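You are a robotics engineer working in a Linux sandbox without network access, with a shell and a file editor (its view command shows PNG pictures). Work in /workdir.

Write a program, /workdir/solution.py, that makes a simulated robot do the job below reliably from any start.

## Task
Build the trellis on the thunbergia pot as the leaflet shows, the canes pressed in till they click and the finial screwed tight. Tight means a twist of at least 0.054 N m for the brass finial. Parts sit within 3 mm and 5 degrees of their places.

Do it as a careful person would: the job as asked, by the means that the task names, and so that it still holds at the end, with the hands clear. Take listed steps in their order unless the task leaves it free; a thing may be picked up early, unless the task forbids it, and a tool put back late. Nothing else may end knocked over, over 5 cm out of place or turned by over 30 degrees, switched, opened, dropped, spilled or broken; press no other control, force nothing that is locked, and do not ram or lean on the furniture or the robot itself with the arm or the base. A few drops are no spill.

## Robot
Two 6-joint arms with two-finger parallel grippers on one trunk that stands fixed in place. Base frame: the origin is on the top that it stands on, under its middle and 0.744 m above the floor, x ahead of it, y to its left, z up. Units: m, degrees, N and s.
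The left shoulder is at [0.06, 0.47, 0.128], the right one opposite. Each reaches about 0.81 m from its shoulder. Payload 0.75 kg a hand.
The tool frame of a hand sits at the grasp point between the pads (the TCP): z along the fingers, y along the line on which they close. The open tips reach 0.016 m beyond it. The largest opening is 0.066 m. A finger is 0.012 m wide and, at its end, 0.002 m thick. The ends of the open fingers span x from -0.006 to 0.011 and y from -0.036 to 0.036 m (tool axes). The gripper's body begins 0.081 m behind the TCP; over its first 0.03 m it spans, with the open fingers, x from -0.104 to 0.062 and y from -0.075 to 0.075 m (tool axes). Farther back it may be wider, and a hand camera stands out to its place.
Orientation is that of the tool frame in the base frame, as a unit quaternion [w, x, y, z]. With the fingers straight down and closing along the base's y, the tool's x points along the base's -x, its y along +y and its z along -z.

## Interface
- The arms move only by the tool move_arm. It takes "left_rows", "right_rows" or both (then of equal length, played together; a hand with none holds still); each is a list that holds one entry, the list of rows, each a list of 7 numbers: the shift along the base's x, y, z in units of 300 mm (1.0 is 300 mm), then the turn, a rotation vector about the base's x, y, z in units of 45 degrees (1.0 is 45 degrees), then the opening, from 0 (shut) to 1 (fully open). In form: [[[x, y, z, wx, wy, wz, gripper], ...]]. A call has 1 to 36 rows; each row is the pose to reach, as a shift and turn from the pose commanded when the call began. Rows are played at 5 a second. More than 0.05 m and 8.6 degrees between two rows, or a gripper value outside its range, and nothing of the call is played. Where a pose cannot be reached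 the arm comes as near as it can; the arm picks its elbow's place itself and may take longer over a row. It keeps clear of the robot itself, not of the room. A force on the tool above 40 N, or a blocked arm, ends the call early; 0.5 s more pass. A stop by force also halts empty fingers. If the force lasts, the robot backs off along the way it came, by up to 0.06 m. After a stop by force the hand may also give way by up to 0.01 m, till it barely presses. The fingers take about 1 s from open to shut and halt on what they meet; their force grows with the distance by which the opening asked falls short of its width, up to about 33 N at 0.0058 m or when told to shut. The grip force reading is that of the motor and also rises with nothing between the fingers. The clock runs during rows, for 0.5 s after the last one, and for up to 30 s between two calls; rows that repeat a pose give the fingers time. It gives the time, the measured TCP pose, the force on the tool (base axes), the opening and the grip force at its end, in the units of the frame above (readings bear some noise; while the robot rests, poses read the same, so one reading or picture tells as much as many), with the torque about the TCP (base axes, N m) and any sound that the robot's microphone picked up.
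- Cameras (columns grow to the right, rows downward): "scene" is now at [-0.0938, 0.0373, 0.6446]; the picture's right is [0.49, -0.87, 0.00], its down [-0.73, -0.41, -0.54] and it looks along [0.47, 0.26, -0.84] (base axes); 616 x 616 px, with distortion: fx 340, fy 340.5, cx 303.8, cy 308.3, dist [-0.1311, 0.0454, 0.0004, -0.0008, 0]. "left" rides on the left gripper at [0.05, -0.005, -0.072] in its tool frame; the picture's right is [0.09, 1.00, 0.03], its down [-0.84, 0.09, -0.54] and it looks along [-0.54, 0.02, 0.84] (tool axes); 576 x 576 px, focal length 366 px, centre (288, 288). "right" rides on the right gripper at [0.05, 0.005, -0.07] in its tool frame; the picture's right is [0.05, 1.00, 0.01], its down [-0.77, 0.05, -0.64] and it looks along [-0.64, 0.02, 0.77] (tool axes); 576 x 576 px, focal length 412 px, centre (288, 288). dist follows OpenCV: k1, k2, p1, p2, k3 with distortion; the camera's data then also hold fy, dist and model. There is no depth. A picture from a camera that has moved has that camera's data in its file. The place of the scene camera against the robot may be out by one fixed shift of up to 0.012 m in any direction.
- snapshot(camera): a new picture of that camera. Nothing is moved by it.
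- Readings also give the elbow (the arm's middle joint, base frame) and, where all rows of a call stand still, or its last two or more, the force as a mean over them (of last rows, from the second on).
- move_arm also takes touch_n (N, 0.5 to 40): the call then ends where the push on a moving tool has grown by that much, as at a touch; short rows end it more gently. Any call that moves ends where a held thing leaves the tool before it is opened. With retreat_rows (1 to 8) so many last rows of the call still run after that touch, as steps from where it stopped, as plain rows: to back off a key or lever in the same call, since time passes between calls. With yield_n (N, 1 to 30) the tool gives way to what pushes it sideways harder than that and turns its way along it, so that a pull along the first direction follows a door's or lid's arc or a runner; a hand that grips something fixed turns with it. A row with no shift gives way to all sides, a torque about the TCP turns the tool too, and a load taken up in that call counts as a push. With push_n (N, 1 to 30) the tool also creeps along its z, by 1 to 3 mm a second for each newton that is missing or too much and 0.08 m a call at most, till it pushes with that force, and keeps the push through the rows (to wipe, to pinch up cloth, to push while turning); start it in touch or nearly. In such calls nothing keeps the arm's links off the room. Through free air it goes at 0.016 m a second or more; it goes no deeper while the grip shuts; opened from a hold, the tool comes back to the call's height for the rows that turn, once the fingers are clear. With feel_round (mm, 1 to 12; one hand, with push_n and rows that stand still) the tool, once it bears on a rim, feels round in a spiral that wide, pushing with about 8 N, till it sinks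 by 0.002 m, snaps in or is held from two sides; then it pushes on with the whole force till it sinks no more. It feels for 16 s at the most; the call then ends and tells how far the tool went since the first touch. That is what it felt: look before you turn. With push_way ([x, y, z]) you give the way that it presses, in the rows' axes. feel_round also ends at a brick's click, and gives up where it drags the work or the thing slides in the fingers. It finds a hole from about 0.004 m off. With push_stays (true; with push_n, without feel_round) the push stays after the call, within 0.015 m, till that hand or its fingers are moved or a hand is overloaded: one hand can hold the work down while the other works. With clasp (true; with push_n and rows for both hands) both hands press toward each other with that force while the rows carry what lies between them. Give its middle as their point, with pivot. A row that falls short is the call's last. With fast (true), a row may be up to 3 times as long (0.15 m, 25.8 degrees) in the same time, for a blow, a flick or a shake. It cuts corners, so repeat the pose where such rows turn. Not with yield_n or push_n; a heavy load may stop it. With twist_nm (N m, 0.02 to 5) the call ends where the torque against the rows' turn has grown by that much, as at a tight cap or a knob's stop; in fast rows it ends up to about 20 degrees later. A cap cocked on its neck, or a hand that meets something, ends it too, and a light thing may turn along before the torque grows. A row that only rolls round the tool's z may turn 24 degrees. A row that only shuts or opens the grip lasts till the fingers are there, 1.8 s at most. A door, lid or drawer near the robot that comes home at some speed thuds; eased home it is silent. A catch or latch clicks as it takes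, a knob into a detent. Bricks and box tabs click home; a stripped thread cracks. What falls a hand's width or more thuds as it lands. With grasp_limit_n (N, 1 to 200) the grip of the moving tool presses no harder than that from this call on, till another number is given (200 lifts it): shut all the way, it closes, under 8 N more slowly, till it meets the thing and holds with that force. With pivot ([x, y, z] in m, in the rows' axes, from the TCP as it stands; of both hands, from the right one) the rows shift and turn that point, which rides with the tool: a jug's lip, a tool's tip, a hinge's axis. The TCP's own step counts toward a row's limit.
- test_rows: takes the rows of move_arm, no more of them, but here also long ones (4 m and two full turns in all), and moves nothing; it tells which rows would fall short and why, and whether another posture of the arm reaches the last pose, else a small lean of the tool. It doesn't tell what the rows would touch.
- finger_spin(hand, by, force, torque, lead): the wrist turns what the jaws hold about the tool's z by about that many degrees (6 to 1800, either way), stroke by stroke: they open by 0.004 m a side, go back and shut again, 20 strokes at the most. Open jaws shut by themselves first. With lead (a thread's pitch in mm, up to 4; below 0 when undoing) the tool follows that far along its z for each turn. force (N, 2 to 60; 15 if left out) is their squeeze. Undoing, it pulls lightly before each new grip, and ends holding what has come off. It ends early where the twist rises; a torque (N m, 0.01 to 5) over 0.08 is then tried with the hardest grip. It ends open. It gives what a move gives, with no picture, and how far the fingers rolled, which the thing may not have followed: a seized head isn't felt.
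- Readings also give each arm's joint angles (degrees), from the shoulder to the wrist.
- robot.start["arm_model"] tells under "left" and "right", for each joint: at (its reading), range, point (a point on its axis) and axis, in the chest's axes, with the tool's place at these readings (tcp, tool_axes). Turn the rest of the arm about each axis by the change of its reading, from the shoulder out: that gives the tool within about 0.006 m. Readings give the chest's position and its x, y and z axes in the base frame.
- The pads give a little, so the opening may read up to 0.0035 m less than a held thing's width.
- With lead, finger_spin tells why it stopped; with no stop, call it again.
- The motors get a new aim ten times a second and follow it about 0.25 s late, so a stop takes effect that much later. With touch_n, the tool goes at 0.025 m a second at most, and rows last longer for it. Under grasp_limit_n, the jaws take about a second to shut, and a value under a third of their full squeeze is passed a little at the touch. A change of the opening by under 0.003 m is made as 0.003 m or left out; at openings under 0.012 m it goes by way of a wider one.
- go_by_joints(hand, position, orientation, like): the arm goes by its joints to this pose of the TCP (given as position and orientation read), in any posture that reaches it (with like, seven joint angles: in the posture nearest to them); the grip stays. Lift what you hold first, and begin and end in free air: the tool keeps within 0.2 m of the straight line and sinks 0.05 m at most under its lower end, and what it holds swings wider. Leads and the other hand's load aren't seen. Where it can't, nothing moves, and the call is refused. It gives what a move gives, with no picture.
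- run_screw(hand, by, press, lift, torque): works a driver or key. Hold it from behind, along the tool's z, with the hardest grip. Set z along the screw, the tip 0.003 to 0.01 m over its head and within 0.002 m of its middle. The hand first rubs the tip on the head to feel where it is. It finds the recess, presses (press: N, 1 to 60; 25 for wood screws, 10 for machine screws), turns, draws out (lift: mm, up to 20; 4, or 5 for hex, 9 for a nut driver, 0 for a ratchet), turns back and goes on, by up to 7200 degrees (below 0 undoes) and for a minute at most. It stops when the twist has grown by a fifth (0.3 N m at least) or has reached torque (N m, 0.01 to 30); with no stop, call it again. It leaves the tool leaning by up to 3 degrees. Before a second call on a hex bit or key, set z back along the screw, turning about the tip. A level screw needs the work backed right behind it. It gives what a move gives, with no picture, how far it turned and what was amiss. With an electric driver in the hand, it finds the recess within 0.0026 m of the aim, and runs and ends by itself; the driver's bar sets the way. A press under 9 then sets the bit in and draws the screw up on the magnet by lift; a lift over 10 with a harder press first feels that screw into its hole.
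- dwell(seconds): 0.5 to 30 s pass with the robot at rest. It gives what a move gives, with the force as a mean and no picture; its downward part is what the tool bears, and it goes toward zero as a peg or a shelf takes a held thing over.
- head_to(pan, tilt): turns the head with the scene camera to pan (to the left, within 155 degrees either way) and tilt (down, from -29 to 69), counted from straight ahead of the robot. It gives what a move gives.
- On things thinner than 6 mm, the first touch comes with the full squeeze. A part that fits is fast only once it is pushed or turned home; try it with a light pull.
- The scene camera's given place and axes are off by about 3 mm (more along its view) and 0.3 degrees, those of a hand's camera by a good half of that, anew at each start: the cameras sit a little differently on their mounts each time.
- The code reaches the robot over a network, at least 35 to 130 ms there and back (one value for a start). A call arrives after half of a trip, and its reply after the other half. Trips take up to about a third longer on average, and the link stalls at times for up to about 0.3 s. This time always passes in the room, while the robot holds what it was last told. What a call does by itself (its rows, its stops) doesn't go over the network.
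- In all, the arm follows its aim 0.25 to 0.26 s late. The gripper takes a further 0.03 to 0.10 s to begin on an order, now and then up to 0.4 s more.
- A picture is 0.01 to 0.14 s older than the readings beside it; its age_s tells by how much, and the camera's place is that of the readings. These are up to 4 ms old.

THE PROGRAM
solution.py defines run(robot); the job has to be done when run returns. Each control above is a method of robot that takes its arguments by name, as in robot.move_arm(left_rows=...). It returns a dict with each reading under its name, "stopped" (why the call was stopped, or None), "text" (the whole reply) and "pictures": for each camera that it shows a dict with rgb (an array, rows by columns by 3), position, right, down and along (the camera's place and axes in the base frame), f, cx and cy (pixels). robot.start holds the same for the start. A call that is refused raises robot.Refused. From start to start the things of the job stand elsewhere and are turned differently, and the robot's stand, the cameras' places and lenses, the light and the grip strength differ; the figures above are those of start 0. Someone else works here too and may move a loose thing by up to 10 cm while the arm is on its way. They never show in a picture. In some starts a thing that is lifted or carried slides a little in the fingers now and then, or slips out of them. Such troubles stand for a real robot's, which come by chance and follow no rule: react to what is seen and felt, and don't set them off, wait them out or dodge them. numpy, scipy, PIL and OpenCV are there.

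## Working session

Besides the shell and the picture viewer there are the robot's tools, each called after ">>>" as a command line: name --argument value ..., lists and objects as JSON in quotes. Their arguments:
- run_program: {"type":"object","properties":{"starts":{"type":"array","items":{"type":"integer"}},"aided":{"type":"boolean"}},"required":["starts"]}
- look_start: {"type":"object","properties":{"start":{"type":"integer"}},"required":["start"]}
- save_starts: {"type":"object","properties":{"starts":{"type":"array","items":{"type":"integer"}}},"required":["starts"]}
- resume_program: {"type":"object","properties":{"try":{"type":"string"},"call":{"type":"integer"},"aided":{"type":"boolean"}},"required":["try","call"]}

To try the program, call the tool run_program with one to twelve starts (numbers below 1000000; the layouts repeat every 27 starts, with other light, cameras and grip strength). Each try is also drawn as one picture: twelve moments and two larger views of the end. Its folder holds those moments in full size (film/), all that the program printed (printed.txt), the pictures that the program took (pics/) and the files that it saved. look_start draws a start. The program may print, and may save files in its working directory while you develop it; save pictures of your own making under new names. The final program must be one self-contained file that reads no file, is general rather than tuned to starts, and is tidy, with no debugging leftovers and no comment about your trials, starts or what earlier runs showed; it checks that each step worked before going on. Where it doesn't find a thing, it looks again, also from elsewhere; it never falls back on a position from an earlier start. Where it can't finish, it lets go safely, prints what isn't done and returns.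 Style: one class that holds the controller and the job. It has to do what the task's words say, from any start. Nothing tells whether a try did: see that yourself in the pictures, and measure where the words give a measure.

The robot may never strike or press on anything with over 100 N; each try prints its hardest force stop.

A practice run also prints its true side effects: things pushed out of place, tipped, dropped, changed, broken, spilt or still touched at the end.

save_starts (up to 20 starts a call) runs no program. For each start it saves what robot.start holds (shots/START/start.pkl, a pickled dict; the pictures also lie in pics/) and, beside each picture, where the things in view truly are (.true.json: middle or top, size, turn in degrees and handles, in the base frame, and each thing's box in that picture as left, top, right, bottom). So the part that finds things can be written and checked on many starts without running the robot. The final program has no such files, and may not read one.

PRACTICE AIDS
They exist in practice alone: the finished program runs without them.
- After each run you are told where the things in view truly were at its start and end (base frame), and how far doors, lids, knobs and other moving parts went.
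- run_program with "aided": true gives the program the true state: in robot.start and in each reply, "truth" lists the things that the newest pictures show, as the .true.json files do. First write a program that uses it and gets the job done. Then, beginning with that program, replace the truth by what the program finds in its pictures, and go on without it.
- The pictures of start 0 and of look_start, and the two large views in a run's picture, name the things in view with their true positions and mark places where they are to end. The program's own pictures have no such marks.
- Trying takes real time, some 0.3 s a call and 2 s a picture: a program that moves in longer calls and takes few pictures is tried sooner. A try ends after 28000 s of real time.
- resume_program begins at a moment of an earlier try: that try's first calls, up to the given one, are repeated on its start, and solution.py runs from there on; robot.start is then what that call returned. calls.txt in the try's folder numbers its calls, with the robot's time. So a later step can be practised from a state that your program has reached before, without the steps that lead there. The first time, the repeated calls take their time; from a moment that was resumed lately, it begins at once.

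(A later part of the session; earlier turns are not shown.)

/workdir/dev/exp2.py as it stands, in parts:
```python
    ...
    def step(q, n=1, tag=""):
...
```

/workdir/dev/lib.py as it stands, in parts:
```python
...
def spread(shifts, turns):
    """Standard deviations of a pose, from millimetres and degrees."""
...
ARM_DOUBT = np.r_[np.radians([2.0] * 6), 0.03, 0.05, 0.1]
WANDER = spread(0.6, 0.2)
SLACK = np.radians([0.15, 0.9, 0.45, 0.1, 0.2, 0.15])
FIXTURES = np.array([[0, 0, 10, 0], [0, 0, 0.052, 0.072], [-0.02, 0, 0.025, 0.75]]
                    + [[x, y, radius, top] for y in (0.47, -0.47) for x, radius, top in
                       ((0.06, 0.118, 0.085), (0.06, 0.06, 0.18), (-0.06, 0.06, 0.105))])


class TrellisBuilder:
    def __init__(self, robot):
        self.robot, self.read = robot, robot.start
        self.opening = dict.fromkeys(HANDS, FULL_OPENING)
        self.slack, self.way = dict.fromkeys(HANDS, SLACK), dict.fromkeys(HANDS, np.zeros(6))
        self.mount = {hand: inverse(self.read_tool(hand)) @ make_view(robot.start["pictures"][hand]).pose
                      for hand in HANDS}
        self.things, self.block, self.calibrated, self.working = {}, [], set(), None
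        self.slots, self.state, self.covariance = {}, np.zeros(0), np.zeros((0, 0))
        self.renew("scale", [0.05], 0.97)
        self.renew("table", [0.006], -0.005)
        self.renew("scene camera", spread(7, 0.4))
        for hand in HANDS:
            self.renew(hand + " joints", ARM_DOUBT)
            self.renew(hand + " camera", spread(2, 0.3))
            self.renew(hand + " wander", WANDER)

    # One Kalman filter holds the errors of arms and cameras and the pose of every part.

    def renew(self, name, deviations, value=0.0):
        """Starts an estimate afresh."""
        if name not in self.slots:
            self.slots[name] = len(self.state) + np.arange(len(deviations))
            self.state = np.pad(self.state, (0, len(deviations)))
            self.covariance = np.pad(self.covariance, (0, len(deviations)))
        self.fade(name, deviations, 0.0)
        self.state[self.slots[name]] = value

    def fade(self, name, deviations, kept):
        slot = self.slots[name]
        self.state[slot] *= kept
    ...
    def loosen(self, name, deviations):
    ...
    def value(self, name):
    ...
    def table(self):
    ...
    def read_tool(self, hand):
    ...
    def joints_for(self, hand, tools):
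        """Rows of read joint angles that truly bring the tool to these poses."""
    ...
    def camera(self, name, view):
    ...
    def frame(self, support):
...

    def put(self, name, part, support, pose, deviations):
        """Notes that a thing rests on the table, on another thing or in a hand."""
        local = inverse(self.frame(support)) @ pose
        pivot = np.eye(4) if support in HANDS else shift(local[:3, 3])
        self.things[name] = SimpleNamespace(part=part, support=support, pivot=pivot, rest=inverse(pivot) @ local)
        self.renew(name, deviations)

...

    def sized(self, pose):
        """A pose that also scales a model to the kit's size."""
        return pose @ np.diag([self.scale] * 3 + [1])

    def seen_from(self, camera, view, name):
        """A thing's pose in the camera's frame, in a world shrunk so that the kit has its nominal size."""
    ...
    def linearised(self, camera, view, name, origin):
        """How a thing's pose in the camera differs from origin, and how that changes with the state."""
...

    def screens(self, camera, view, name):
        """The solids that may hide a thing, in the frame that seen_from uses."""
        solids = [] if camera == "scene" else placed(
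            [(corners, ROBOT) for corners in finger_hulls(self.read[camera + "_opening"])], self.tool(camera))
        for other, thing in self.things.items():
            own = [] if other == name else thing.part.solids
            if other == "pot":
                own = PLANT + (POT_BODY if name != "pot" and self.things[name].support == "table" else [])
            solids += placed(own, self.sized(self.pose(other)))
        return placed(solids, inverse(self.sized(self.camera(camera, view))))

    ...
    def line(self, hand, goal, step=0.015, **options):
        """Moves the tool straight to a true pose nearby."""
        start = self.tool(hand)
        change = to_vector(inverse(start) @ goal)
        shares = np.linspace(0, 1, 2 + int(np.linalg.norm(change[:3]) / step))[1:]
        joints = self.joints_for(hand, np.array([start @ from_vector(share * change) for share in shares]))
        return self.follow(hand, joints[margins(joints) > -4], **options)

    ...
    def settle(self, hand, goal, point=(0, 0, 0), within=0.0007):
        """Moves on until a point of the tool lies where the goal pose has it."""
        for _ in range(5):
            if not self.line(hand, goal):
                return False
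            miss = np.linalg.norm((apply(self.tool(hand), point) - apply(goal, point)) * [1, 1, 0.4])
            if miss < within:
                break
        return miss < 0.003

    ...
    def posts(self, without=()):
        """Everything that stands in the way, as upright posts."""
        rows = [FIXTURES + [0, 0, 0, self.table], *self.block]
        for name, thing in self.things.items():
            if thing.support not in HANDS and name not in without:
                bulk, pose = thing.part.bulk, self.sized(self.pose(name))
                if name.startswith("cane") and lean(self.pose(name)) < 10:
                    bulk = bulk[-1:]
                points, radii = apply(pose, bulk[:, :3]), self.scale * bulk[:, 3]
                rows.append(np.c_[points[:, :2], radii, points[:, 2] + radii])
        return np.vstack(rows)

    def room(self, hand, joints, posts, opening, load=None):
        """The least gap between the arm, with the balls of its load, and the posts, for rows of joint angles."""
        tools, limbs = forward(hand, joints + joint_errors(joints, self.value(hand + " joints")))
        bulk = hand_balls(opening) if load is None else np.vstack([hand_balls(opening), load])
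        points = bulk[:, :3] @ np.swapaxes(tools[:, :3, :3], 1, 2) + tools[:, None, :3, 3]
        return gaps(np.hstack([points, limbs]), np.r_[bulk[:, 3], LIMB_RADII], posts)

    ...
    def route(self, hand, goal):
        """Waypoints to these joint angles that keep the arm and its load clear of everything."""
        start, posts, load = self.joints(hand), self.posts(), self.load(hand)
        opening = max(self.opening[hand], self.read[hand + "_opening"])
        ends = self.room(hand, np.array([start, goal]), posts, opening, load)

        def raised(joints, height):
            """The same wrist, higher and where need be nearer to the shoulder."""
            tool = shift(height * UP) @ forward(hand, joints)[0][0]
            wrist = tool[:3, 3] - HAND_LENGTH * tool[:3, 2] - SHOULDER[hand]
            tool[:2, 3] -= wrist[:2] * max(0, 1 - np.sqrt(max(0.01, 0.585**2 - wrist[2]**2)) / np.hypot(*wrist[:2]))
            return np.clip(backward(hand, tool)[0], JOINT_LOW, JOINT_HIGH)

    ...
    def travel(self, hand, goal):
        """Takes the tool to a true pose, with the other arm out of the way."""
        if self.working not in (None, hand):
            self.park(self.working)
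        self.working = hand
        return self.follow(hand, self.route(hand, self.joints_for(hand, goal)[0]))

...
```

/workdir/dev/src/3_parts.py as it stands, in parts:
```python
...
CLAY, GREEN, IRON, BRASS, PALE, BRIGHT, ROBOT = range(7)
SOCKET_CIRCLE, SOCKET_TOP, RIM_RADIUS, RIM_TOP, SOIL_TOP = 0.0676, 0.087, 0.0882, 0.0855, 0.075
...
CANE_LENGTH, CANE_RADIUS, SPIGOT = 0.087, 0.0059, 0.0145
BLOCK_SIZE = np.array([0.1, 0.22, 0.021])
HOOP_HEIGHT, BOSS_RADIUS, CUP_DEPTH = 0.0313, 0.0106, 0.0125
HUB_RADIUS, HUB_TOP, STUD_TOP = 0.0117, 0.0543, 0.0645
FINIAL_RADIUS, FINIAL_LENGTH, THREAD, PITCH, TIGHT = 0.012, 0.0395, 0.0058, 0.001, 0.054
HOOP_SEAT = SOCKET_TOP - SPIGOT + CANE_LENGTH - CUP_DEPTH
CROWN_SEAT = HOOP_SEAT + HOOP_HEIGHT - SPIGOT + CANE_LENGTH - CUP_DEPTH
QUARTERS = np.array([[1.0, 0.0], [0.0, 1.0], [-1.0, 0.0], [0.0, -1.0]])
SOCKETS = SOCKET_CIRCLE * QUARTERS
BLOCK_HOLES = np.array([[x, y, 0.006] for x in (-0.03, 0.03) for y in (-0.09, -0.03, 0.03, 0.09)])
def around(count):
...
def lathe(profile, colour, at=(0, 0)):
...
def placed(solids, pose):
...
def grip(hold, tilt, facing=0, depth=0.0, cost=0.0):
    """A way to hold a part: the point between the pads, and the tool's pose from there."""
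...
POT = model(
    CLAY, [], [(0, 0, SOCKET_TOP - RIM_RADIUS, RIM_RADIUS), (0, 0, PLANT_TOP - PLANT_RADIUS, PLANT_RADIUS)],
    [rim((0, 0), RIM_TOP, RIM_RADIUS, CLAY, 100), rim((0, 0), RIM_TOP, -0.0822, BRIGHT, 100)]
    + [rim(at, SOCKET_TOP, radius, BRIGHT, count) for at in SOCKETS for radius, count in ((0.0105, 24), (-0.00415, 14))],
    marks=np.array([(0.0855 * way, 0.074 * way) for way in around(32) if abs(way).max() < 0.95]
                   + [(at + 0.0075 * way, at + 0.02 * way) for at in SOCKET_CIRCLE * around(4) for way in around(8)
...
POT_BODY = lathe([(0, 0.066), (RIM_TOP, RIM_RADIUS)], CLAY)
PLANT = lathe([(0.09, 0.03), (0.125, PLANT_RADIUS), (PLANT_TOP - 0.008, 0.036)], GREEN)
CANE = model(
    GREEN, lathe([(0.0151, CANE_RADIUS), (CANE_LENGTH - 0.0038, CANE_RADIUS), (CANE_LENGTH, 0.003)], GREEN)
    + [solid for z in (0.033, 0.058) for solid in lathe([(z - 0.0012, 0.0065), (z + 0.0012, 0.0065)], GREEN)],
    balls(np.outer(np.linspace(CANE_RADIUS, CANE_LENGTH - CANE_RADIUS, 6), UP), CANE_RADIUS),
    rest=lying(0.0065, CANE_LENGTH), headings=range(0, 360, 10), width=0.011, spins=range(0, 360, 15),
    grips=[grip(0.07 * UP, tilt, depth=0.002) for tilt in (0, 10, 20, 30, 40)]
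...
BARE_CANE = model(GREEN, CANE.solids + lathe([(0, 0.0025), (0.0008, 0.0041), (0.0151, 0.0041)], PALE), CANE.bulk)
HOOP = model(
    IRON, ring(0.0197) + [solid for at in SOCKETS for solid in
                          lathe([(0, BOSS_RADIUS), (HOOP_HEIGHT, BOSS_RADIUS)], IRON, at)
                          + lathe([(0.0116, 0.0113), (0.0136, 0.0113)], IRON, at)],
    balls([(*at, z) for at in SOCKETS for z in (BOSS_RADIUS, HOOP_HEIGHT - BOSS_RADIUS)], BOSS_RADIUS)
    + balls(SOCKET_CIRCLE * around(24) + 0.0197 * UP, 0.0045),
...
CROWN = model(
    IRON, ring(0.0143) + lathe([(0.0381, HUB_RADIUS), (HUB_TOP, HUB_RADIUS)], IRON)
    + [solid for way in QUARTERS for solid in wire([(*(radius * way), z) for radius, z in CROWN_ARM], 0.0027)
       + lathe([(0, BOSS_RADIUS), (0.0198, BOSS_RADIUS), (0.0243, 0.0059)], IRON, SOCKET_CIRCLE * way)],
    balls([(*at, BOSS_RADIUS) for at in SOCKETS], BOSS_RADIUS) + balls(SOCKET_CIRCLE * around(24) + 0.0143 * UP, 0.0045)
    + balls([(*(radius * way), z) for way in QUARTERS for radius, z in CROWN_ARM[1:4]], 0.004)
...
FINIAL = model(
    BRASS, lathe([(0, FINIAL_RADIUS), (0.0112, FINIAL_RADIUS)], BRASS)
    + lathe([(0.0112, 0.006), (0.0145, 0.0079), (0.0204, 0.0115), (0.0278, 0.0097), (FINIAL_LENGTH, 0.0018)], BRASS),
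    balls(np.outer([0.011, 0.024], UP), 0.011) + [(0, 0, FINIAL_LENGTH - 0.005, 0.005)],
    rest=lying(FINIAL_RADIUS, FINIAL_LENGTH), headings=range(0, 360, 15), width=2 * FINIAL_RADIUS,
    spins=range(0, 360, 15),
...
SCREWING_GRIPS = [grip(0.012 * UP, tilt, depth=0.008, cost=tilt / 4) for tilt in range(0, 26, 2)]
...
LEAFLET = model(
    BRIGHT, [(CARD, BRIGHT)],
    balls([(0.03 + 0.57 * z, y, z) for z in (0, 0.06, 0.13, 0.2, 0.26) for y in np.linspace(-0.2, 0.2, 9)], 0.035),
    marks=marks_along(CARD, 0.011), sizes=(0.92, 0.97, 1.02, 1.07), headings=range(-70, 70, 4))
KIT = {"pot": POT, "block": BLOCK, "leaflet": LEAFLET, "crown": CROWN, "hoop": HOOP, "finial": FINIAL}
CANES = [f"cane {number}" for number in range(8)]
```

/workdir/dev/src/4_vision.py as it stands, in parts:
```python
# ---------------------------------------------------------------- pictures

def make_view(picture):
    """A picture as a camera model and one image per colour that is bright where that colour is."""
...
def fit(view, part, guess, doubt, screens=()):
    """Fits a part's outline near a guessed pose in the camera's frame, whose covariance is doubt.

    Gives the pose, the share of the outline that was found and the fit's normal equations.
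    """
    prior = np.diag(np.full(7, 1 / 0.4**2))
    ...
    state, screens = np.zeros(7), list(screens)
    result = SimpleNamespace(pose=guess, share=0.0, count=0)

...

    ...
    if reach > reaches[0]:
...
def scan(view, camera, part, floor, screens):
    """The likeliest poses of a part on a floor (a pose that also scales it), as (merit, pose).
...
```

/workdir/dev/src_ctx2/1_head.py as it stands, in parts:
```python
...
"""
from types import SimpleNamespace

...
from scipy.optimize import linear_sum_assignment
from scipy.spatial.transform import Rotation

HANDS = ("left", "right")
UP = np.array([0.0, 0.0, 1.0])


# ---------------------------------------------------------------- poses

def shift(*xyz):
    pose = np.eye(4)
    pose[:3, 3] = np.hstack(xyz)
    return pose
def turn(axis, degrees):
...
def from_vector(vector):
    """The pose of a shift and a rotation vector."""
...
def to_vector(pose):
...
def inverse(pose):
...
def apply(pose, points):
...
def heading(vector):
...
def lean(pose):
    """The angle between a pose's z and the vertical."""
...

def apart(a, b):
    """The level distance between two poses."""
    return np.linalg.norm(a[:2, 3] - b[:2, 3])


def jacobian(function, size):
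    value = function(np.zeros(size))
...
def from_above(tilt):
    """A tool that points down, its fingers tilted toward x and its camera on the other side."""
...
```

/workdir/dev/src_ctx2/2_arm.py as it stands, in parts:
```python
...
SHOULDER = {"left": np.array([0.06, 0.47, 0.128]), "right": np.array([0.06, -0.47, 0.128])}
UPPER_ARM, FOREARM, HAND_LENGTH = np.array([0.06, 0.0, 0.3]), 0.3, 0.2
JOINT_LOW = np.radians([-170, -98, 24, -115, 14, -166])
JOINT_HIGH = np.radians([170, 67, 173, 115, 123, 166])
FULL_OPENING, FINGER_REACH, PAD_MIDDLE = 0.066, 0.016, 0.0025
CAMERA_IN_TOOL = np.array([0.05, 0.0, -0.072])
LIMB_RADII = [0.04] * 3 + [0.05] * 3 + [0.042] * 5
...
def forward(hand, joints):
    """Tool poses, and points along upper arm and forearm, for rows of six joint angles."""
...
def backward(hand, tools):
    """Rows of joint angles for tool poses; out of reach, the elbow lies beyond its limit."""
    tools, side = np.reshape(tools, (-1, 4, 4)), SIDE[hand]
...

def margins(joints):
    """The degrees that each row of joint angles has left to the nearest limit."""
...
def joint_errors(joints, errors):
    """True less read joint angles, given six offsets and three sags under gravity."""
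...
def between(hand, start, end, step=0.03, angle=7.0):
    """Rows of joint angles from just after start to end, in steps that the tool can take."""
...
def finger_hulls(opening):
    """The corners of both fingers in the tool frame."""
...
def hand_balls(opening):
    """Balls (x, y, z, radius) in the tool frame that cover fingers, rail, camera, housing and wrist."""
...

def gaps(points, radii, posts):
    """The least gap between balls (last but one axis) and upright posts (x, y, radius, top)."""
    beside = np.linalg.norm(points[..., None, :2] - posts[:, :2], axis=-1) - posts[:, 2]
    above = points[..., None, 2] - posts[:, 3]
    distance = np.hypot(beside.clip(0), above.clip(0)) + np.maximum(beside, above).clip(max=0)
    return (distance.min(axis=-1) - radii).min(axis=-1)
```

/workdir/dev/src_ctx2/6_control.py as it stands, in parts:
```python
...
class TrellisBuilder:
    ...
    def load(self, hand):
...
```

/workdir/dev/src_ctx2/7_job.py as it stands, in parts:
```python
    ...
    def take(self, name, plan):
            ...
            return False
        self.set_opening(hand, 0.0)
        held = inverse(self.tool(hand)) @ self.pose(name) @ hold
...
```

View /workdir/dev/m1.png

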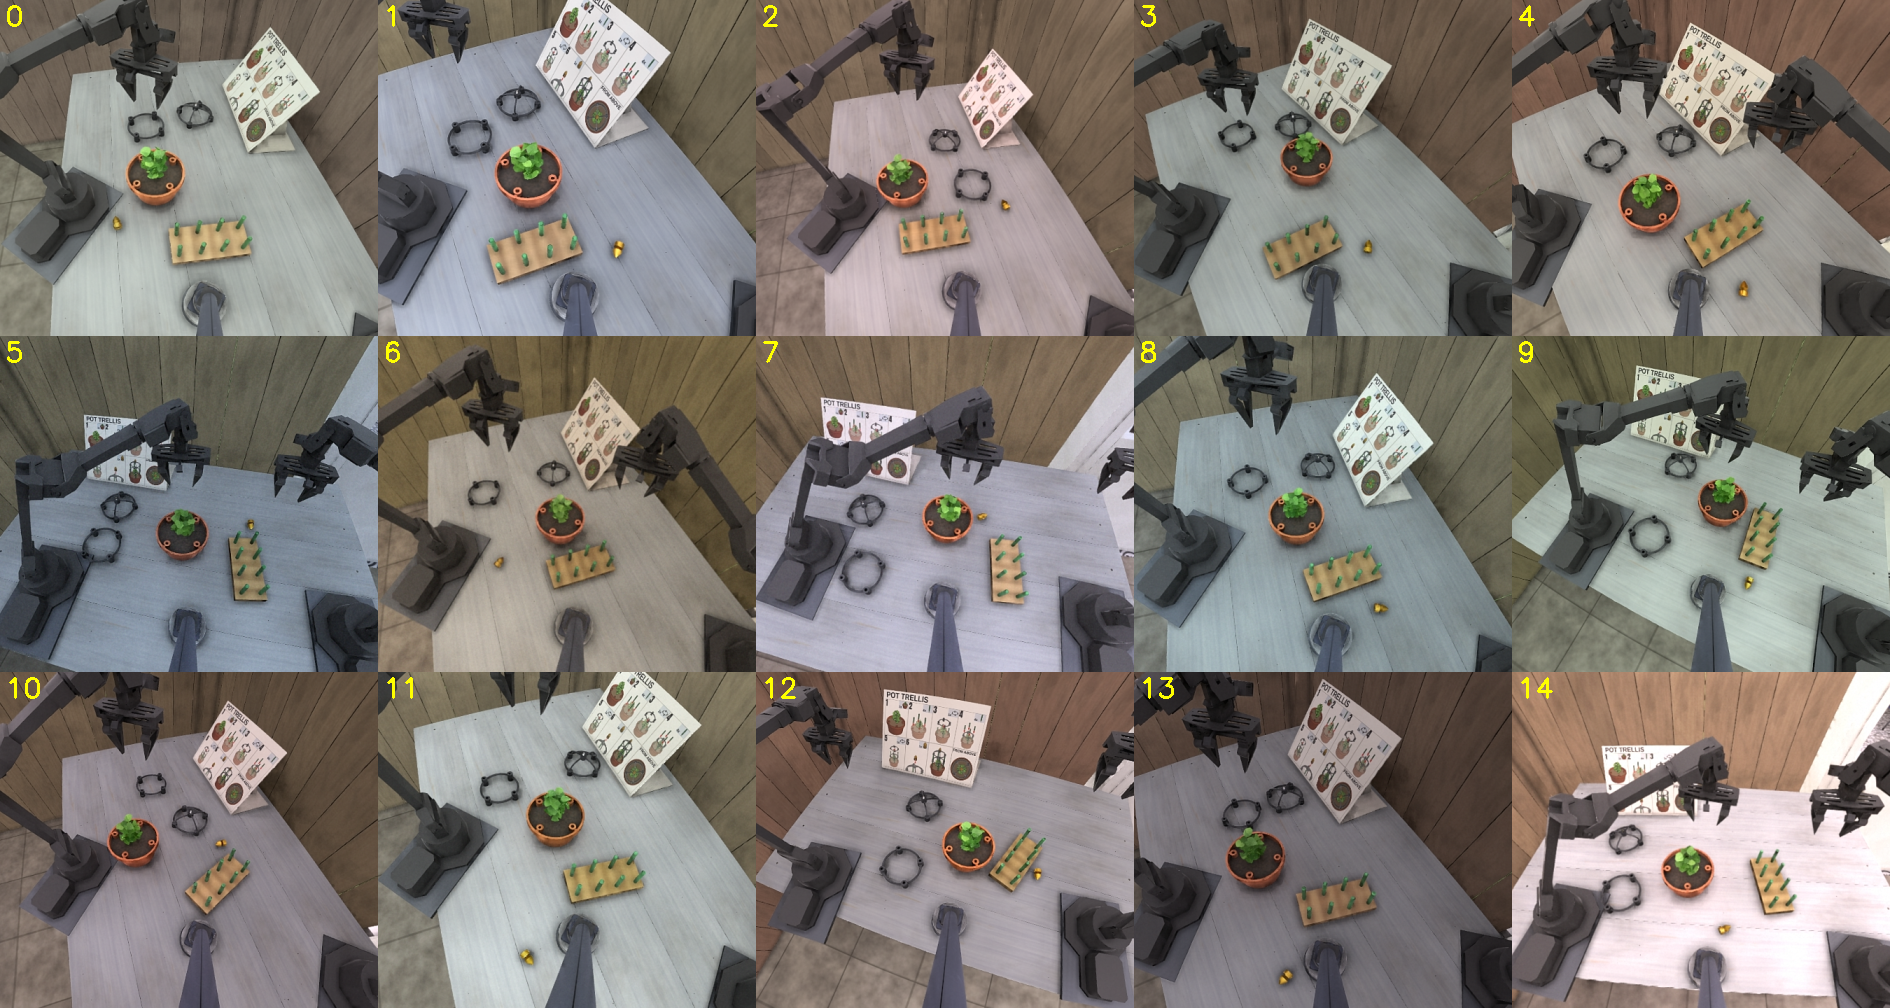

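View /workdir/dev/m2.png

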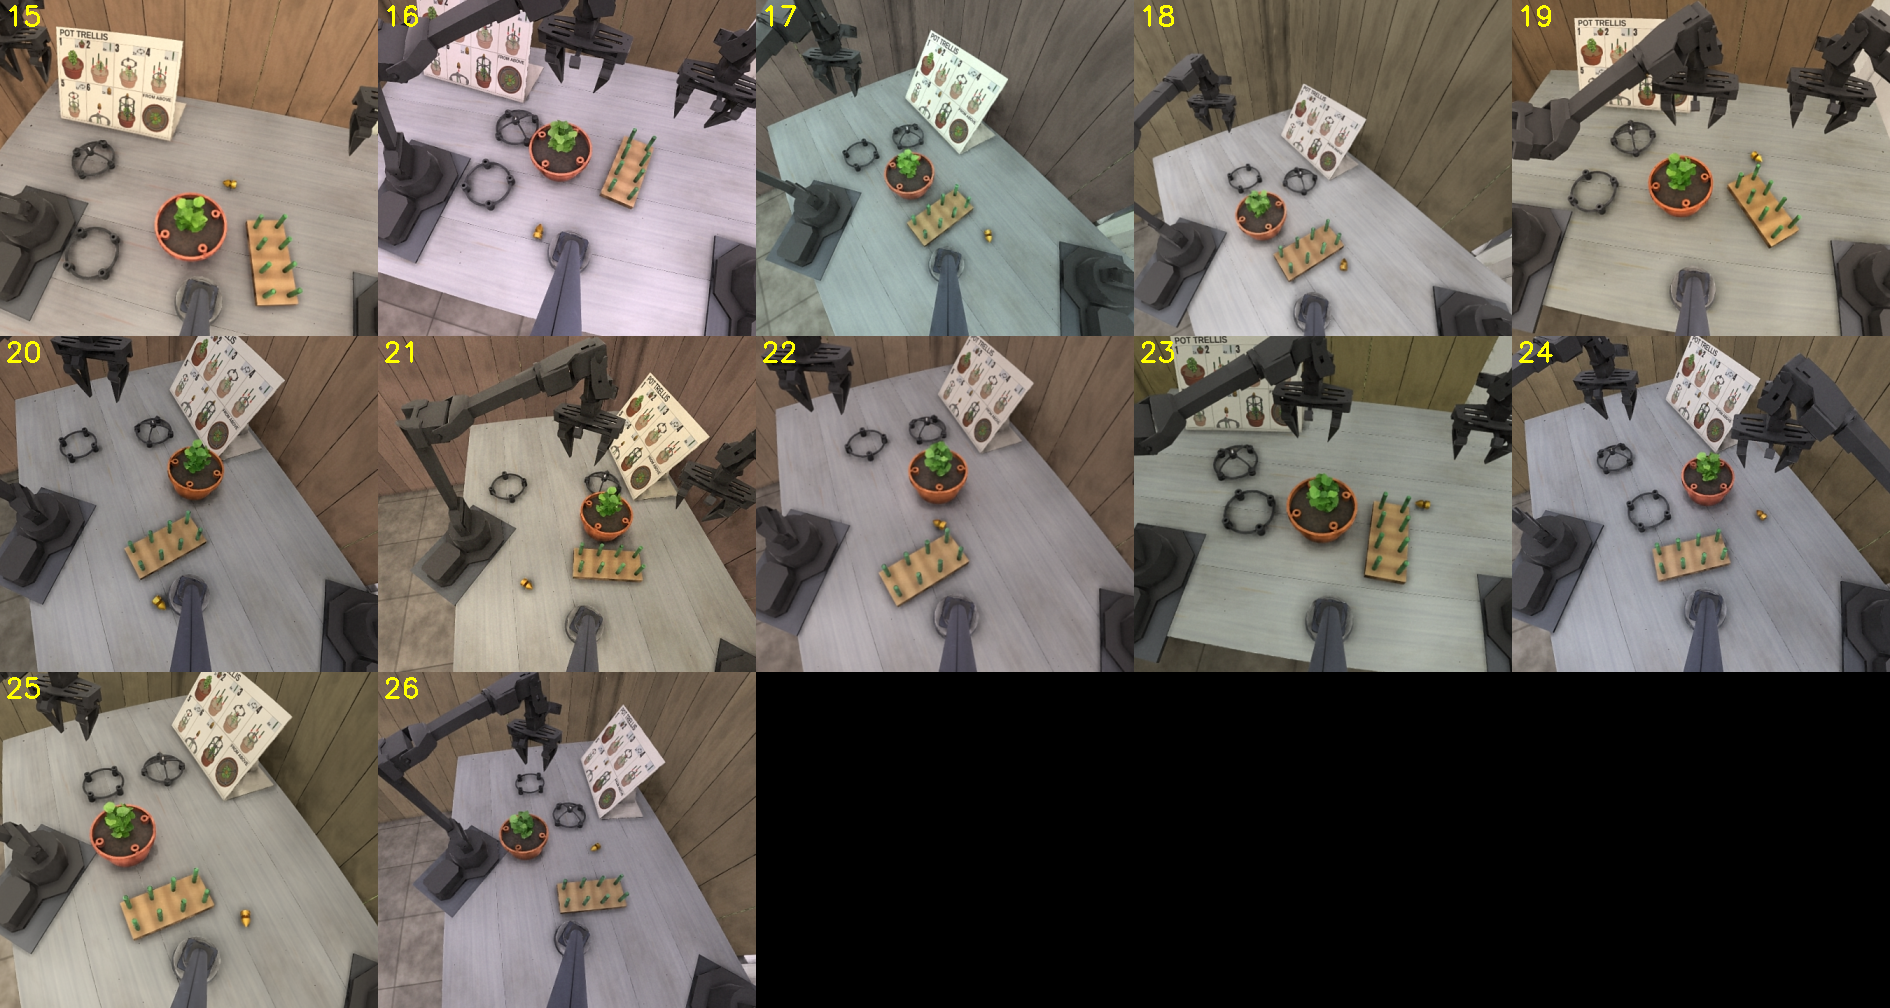

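```bash
cd /workdir/dev; python3 - <<'E'
import pickle,json,numpy as np
for s in range(27):
    st=pickle.load(open(f'/workdir/shots/{s}/start.pkl','rb')); T=json.load(open(f'/workdir/shots/{s}/pics/000_scene.true.json'))['things']
    pot=[t for t in T if 'pot' in t['name']][0]; b=[t for t in T if 'block' in t['name']]; c=np.array([t['centre'][:2] for t in T if t['name']=='trellis cane'])
    d=np.linalg.norm(c[:,None]-c[None],axis=2)
    print(s,'pot',pot['size'][0],pot['centre'][:2],'block',b and b[0]['size'],'diag %.4f'%d.max(),len(c),'z',st['left_position'][2],st['right_position'][2],np.round(st['arm_model']['left']['joints'][0]['point'] if 'joints' in st['arm_model']['left'] else 0,3),st['head pan, tilt'])
E
grep -n "push_n\|ring \|snap" /workdir/runs/013_start0/trace.txt | cut -c1-200 | head -30; ls /workdir/runs/021_start0; cat /workdir/runs/021_start0/trace.txt | cut -c1-330 | head -30
```

```text
0 pot 0.175 [0.242, 0.285] block [0.098, 0.216, 0.021] diag 0.1866 8 z 0.2846 0.2044 0 [29.4, 57.4]
1 pot 0.172 [0.241, 0.204] block [] diag 0.1835 8 z 0.2773 0.3256 0 [20.5, 61.6]
2 pot 0.174 [0.209, 0.33] block [0.098, 0.216, 0.021] diag 0.1861 8 z 0.315 0.311 0 [29.3, 56.6]
3 pot 0.172 [0.355, 0.155] block [0.096, 0.212, 0.021] diag 0.1834 8 z 0.2424 0.3257 0 [17.9, 59.9]
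4 pot 0.175 [0.194, 0.167] block [0.098, 0.216, 0.021] diag 0.1865 8 z 0.3226 0.2432 0 [15.7, 58.8]
5 pot 0.176 [0.273, 0.061] block [0.099, 0.217, 0.021] diag 0.1873 8 z 0.2346 0.2355 0 [10.2, 53.7]
6 pot 0.164 [0.296, 0.15] block [0.092, 0.203, 0.02] diag 0.1750 8 z 0.2967 0.2356 0 [20.8, 56.3]
7 pot 0.167 [0.255, 0.043] block [0.094, 0.206, 0.02] diag 0.1787 8 z 0.24 0.2651 0 [14.5, 60.9]
8 pot 0.165 [0.26, 0.223] block [0.093, 0.204, 0.02] diag 0.1762 8 z 0.3345 0.3251 0 [25.7, 58.7]
9 pot 0.173 [0.299, 0.063] block [0.097, 0.214, 0.021] diag 0.1853 8 z 0.2385 0.2385 0 [23.2, 62.7]
10 pot 0.174 [0.197, 0.319] block [] diag 0.1860 8 z 0.3581 0.3254 0 [24.2, 59.5]
11 pot 0.167 [0.257, 0.209] block [] diag 0.1783 8 z 0.3564 0.3259 0 [29.9, 64.7]
12 pot 0.173 [0.243, -0.014] block [0.097, 0.214, 0.021] diag 0.1848 8 z 0.2038 0.348 0 [12.1, 64.1]
13 pot 0.169 [0.219, 0.254] block [0.095, 0.209, 0.02] diag 0.1811 8 z 0.3227 0.3253 0 [13.9, 60.7]
14 pot 0.172 [0.272, 0.108] block [0.097, 0.213, 0.021] diag 0.1843 8 z 0.2361 0.2677 0 [10.9, 54.4]
15 pot 0.169 [0.153, 0.061] block [0.095, 0.209, 0.02] diag 0.1802 8 z 0.309 0.3139 0 [15.9, 58.6]
16 pot 0.168 [0.244, 0.106] block [0.095, 0.208, 0.02] diag 0.1794 8 z 0.29 0.2383 0 [18.9, 66.7]
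17 pot 0.172 [0.254, 0.194] block [] diag 0.1839 8 z 0.31 0.3256 0 [15.5, 61.2]
18 pot 0.178 [0.244, 0.244] block [] diag 0.1903 8 z 0.3011 0.3258 0 [16.4, 49.2]
19 pot 0.17 [0.256, 0.061] block [0.095, 0.21, 0.02] diag 0.1813 8 z 0.2705 0.2872 0 [6.9, 59.5]
20 pot 0.175 [0.356, 0.092] block [0.098, 0.216, 0.021] diag 0.1866 8 z 0.3322 0.3253 0 [19.4, 63.5]
21 pot 0.176 [0.342, 0.101] block [0.099, 0.218, 0.021] diag 0.1881 8 z 0.3074 0.2424 0 [30.9, 59.9]
22 pot 0.176 [0.378, 0.149] block [0.099, 0.218, 0.021] diag 0.1876 8 z 0.361 0.2041 0 [15.4, 59.0]
23 pot 0.177 [0.261, 0.058] block [0.1, 0.219, 0.021] diag 0.1896 8 z 0.2412 0.2435 0 [8.9, 58.9]
24 pot 0.166 [0.382, 0.081] block [0.093, 0.205, 0.02] diag 0.1767 8 z 0.2594 0.2655 0 [14.2, 60.0]
25 pot 0.171 [0.209, 0.295] block [] diag 0.1827 8 z 0.309 0.3251 0 [24.1, 61.0]
26 pot 0.177 [0.21, 0.322] block [] diag 0.1885 8 z 0.2916 0.3261 0 [32.5, 60.4]
18:  34   72.9   call move_arm {'push_n': 10, 'push_way': [0, 0, -1]} stopped: None |  F [-0.1, -2.5, 10.3] op 0.0103
22:  47   93.1   call move_arm {'push_n': 28, 'push_way': [0, 0, -1]} stopped: None | heard: snap F [-0.9, 1.6, 30.8] op 0.0
35:  74  134.4   call move_arm {'push_n': 10, 'push_way': [0, 0, -1]} stopped: None |  F [1.6, 0.1, 11.1] op 0.0103
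39:  83  147.8   call move_arm {'push_n': 28, 'push_way': [0, 0, -1]} stopped: None | heard: snap F [-2.3, 0.6, 31.4] op 0.0
52: 108  191.6   call move_arm {'push_n': 10, 'push_way': [0, 0, -1]} stopped: None | heard: snap F [-1.3, -0.5, 8.5] op 0.0103
67: 132  232.3   call move_arm {'push_n': 10, 'push_way': [0, 0, -1]} stopped: None | heard: snap F [-1.3, 1.3, 10.8] op 0.0103
82: 156  275.7   call move_arm {'push_n': 12, 'push_way': [0, 0, -1]} stopped: None |  F [1.0, 0.0, 13.0] op 0.0209
83: 156  275.7 ring pushed False [ 0.8  0.2 -0.9  0.7 -0.  -0.3]
86: 159  279.8 ring left [ 0.5  0.  -1.2  0.  -0.3 -0.2]
101: 178  311.4   call move_arm {'push_n': 10, 'push_way': [0, 0, -1]} stopped: None |  F [-0.3, 1.0, 9.1] op 0.0103
105: 189  328.5   call move_arm {'push_n': 28, 'push_way': [0, 0, -1]} stopped: None | heard: snap F [4.1, -1.5, 32.5] op 0.0
120: 210  361.1   call move_arm {'push_n': 10, 'push_way': [0, 0, -1]} stopped: None |  F [1.5, -2.3, 12.6] op 0.0103
124: 221  377.8   call move_arm {'push_n': 28, 'push_way': [0, 0, -1]} stopped: None | heard: snap F [2.6, -1.1, 32.8] op 0.0
139: 242  411.7   call move_arm {'push_n': 10, 'push_way': [0, 0, -1]} stopped: None |  F [0.3, 0.0, 12.6] op 0.0103
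143: 254  430.1   call move_arm {'push_n': 28, 'push_way': [0, 0, -1]} stopped: None | heard: snap F [1.5, 0.1, 30.8] op 0.0
158: 278  471.2   call move_arm {'push_n': 10, 'push_way': [0, 0, -1]} stopped: None | heard: snap F [-1.5, -0.5, 11.4] op 0.0103
173: 300  508.5   call move_arm {'push_n': 12, 'push_way': [0, 0, -1]} stopped: None |  F [3.5, -1.8, 16.2] op 0.022
174: 300  508.5 ring pushed False [  0.9   1.   -1.4   2.1   0.8 -89.9]
177: 303  512.4 ring left [ -0.   -0.1  -1.2   0.    0.  -89.9]
calls.txt
film
film.png
log.pkl
pics
printed.txt
solution.py
trace.txt
v001.jpg
v002.jpg
v003.jpg
v004.jpg
v005.jpg
v006.jpg
v007.jpg
v008.jpg
v009.jpg
v010.jpg
 411  819.5   call finger_spin {'hand': 'left', 'by': 360, 'force': 15, 'lead': 1.0, 'torque': 0.07} stopped: None | fingers rolled: 360.0 / strokes: 3 F [0.1, -1.4, 0.9] op 0.0369
 412  819.5 tool [0.2454, 0.2841, 0.3082] -154.2 [0.1, 0.06, 0.03] [('a pot', [0.242, 0.285, 0.088], -156.0, 0), ('crown', [0.242, 0.283, 0.263], 114.0, 0), ('inial', [0.242, 0.283, 0.305], -74.0, 0)]
 413  854.6   call finger_spin {'hand': 'left', 'by': 360, 'force': 15, 'lead': 1.0, 'torque': 0.07} stopped: the twist at the wrist rose to the torque asked for | fingers rolled: 278.0 / strokes: 4 / stopped: the twist at the wrist rose to the torque asked for F [-1.0, -0.4, -0.5] op 0.0357
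 414  854.6 tool [0.2471, 0.2863, 0.3062] -32.9 [-0.02, -0.04, -0.02] [('a pot', [0.242, 0.284, 0.088], -156.0, 0), ('crown', [0.243, 0.284, 0.263], 115.0, 0), ('inial', [0.243, 0.284, 0.304], -4.0, 0)]
 415  867.5   call finger_spin {'hand': 'left', 'by': 180, 'force': 15, 'lead': 1.0, 'torque': 0.07} stopped: the twist at the wrist rose to the torque asked for | fingers rolled: 8.0 / strokes: 2 / stopped: the twist at the wrist rose to the torque asked for F [-0.3, 0.8, 0.3] op 0.0365
 416  867.5 tool [0.2469, 0.2868, 0.3062] -46.1 [0.03, 0.03, 0.02] [('a pot', [0.242, 0.284, 0.088], -156.0, 0), ('crown', [0.243, 0.285, 0.263], 115.0, 0), ('inial', [0.243, 0.285, 0.304], -8.0, 0)]
 417  880.4   call finger_spin {'hand': 'left', 'by': 90, 'force': 15, 'lead': 1.0, 'torque': 0.08} stopped: the twist at the wrist rose to the torque asked for | fingers rolled: 0.0 / strokes: 2 / stopped: the twist at the wrist rose to the torque asked for F [-1.4, 2.1, -2.5] op 0.0353
 418  880.4 tool [0.2458, 0.2871, 0.3063] -51.2 [-0.07, -0.11, 0.03] [('a pot', [0.242, 0.284, 0.088], -156.0, 0), ('crown', [0.243, 0.285, 0.263], 115.0, 0), ('inial', [0.243, 0.285, 0.304], -8.0, 0)]
 419  892.7   call finger_spin {'hand': 'left', 'by': 90, 'force': 15, 'lead': 1.0, 'torque': 0.1} stopped: the twist at the wrist rose to the torque asked for | fingers rolled: 13.0 / strokes: 2 / stopped: the twist at the wrist rose to the torque asked for F [-0.8, -0.1, -0.6] op 0.0353
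 420  892.7 tool [0.2455, 0.287, 0.3064] -64.1 [-0.02, -0.05, 0.01] [('a pot', [0.242, 0.284, 0.088], -156.0, 0), ('crown', [0.243, 0.285, 0.263], 115.0, 0), ('inial', [0.243, 0.285, 0.304], -8.0, 0)]
 421  909.7   call finger_spin {'hand': 'left', 'by': 90, 'force': 15, 'lead': 1.0, 'torque': 0.15} stopped: None | fingers rolled: 90.0 / strokes: 3 F [-0.2, -0.5, -1.3] op 0.0357
 422  909.7 tool [0.2465, 0.2886, 0.3063] -153.5 [-0.08, -0.06, 0.01] [('a pot', [0.242, 0.285, 0.088], -156.0, 0), ('crown', [0.242, 0.284, 0.263], 114.0, 0), ('inial', [0.242, 0.284, 0.304], -9.0, 0)]
 423  932.8   call finger_spin {'hand': 'left', 'by': 90, 'force': 15, 'lead': 1.0, 'torque': 0.2} stopped: None | fingers rolled: 90.0 / strokes: 2 F [-0.6, 1.1, -1.2] op 0.0353
 424  932.8 tool [0.2499, 0.2869, 0.3063] -122.6 [0.06, 0.02, 0.01] [('a pot', [0.242, 0.283, 0.088], -157.0, 0), ('crown', [0.242, 0.283, 0.263], 113.0, 0), ('inial', [0.242, 0.283, 0.304], -10.0, 0)]
 425  960.0   call finger_spin {'hand': 'left', 'by': 90, 'force': 15, 'lead': 1.0, 'torque': 0.3} stopped: it turns too hard, or the strokes slip, at about 0.14 N m | fingers rolled: 46.0 / strokes: 3 / stopped: it turns too hard, or the strokes slip, at about 0.14 N m F [-1.2, 0.1, -1.1] op 0.0361
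 426  960.0 tool [0.2533, 0.2866, 0.305] -153.2 [-0.04, -0.11, -0.01] [('a pot', [0.241, 0.283, 0.088], -157.0, 0), ('crown', [0.24, 0.284, 0.263], 113.0, 0), ('inial', [0.24, 0.284, 0.304], -9.0, 0)]
 427  986.3   call finger_spin {'hand': 'left', 'by': 90, 'force': 15, 'lead': 1.0, 'torque': 0.5} stopped: it turns too hard, or the strokes slip, at about 0.11 N m | fingers rolled: 8.0 / strokes: 2 / stopped: it turns too hard, or the strokes slip, at about 0.11 N m F [-0.6, 0.1, -2.2] op 0.0498
 428  986.3 tool [0.2541, 0.2896, 0.3049] -110.7 [-0.14, -0.09, -0.02] [('a pot', [0.241, 0.283, 0.088], -157.0, 0), ('crown', [0.241, 0.283, 0.263], 113.0, 0), ('inial', [0.241, 0.283, 0.304], -10.0, 0)]
 429  986.3 scale 0.9841 table -2.8
 429  986.3 left joints [-0.33  0.12  0.33  1.59 -1.08  0.55 -0.22 -0.98 -0.12] camera [-0.5   0.69 -0.03 -0.12  0.02  0.1 ] slack [0.11 0.63 0.36 0.07 0.09 0.08]
 429  986.3 right joints [0. 0. 0. 0. 0. 0. 0. 0. 0.] camera [0. 0. 0. 0. 0. 0.] slack [0.15 0.9  0.45 0.1  0.2  0.15]
```

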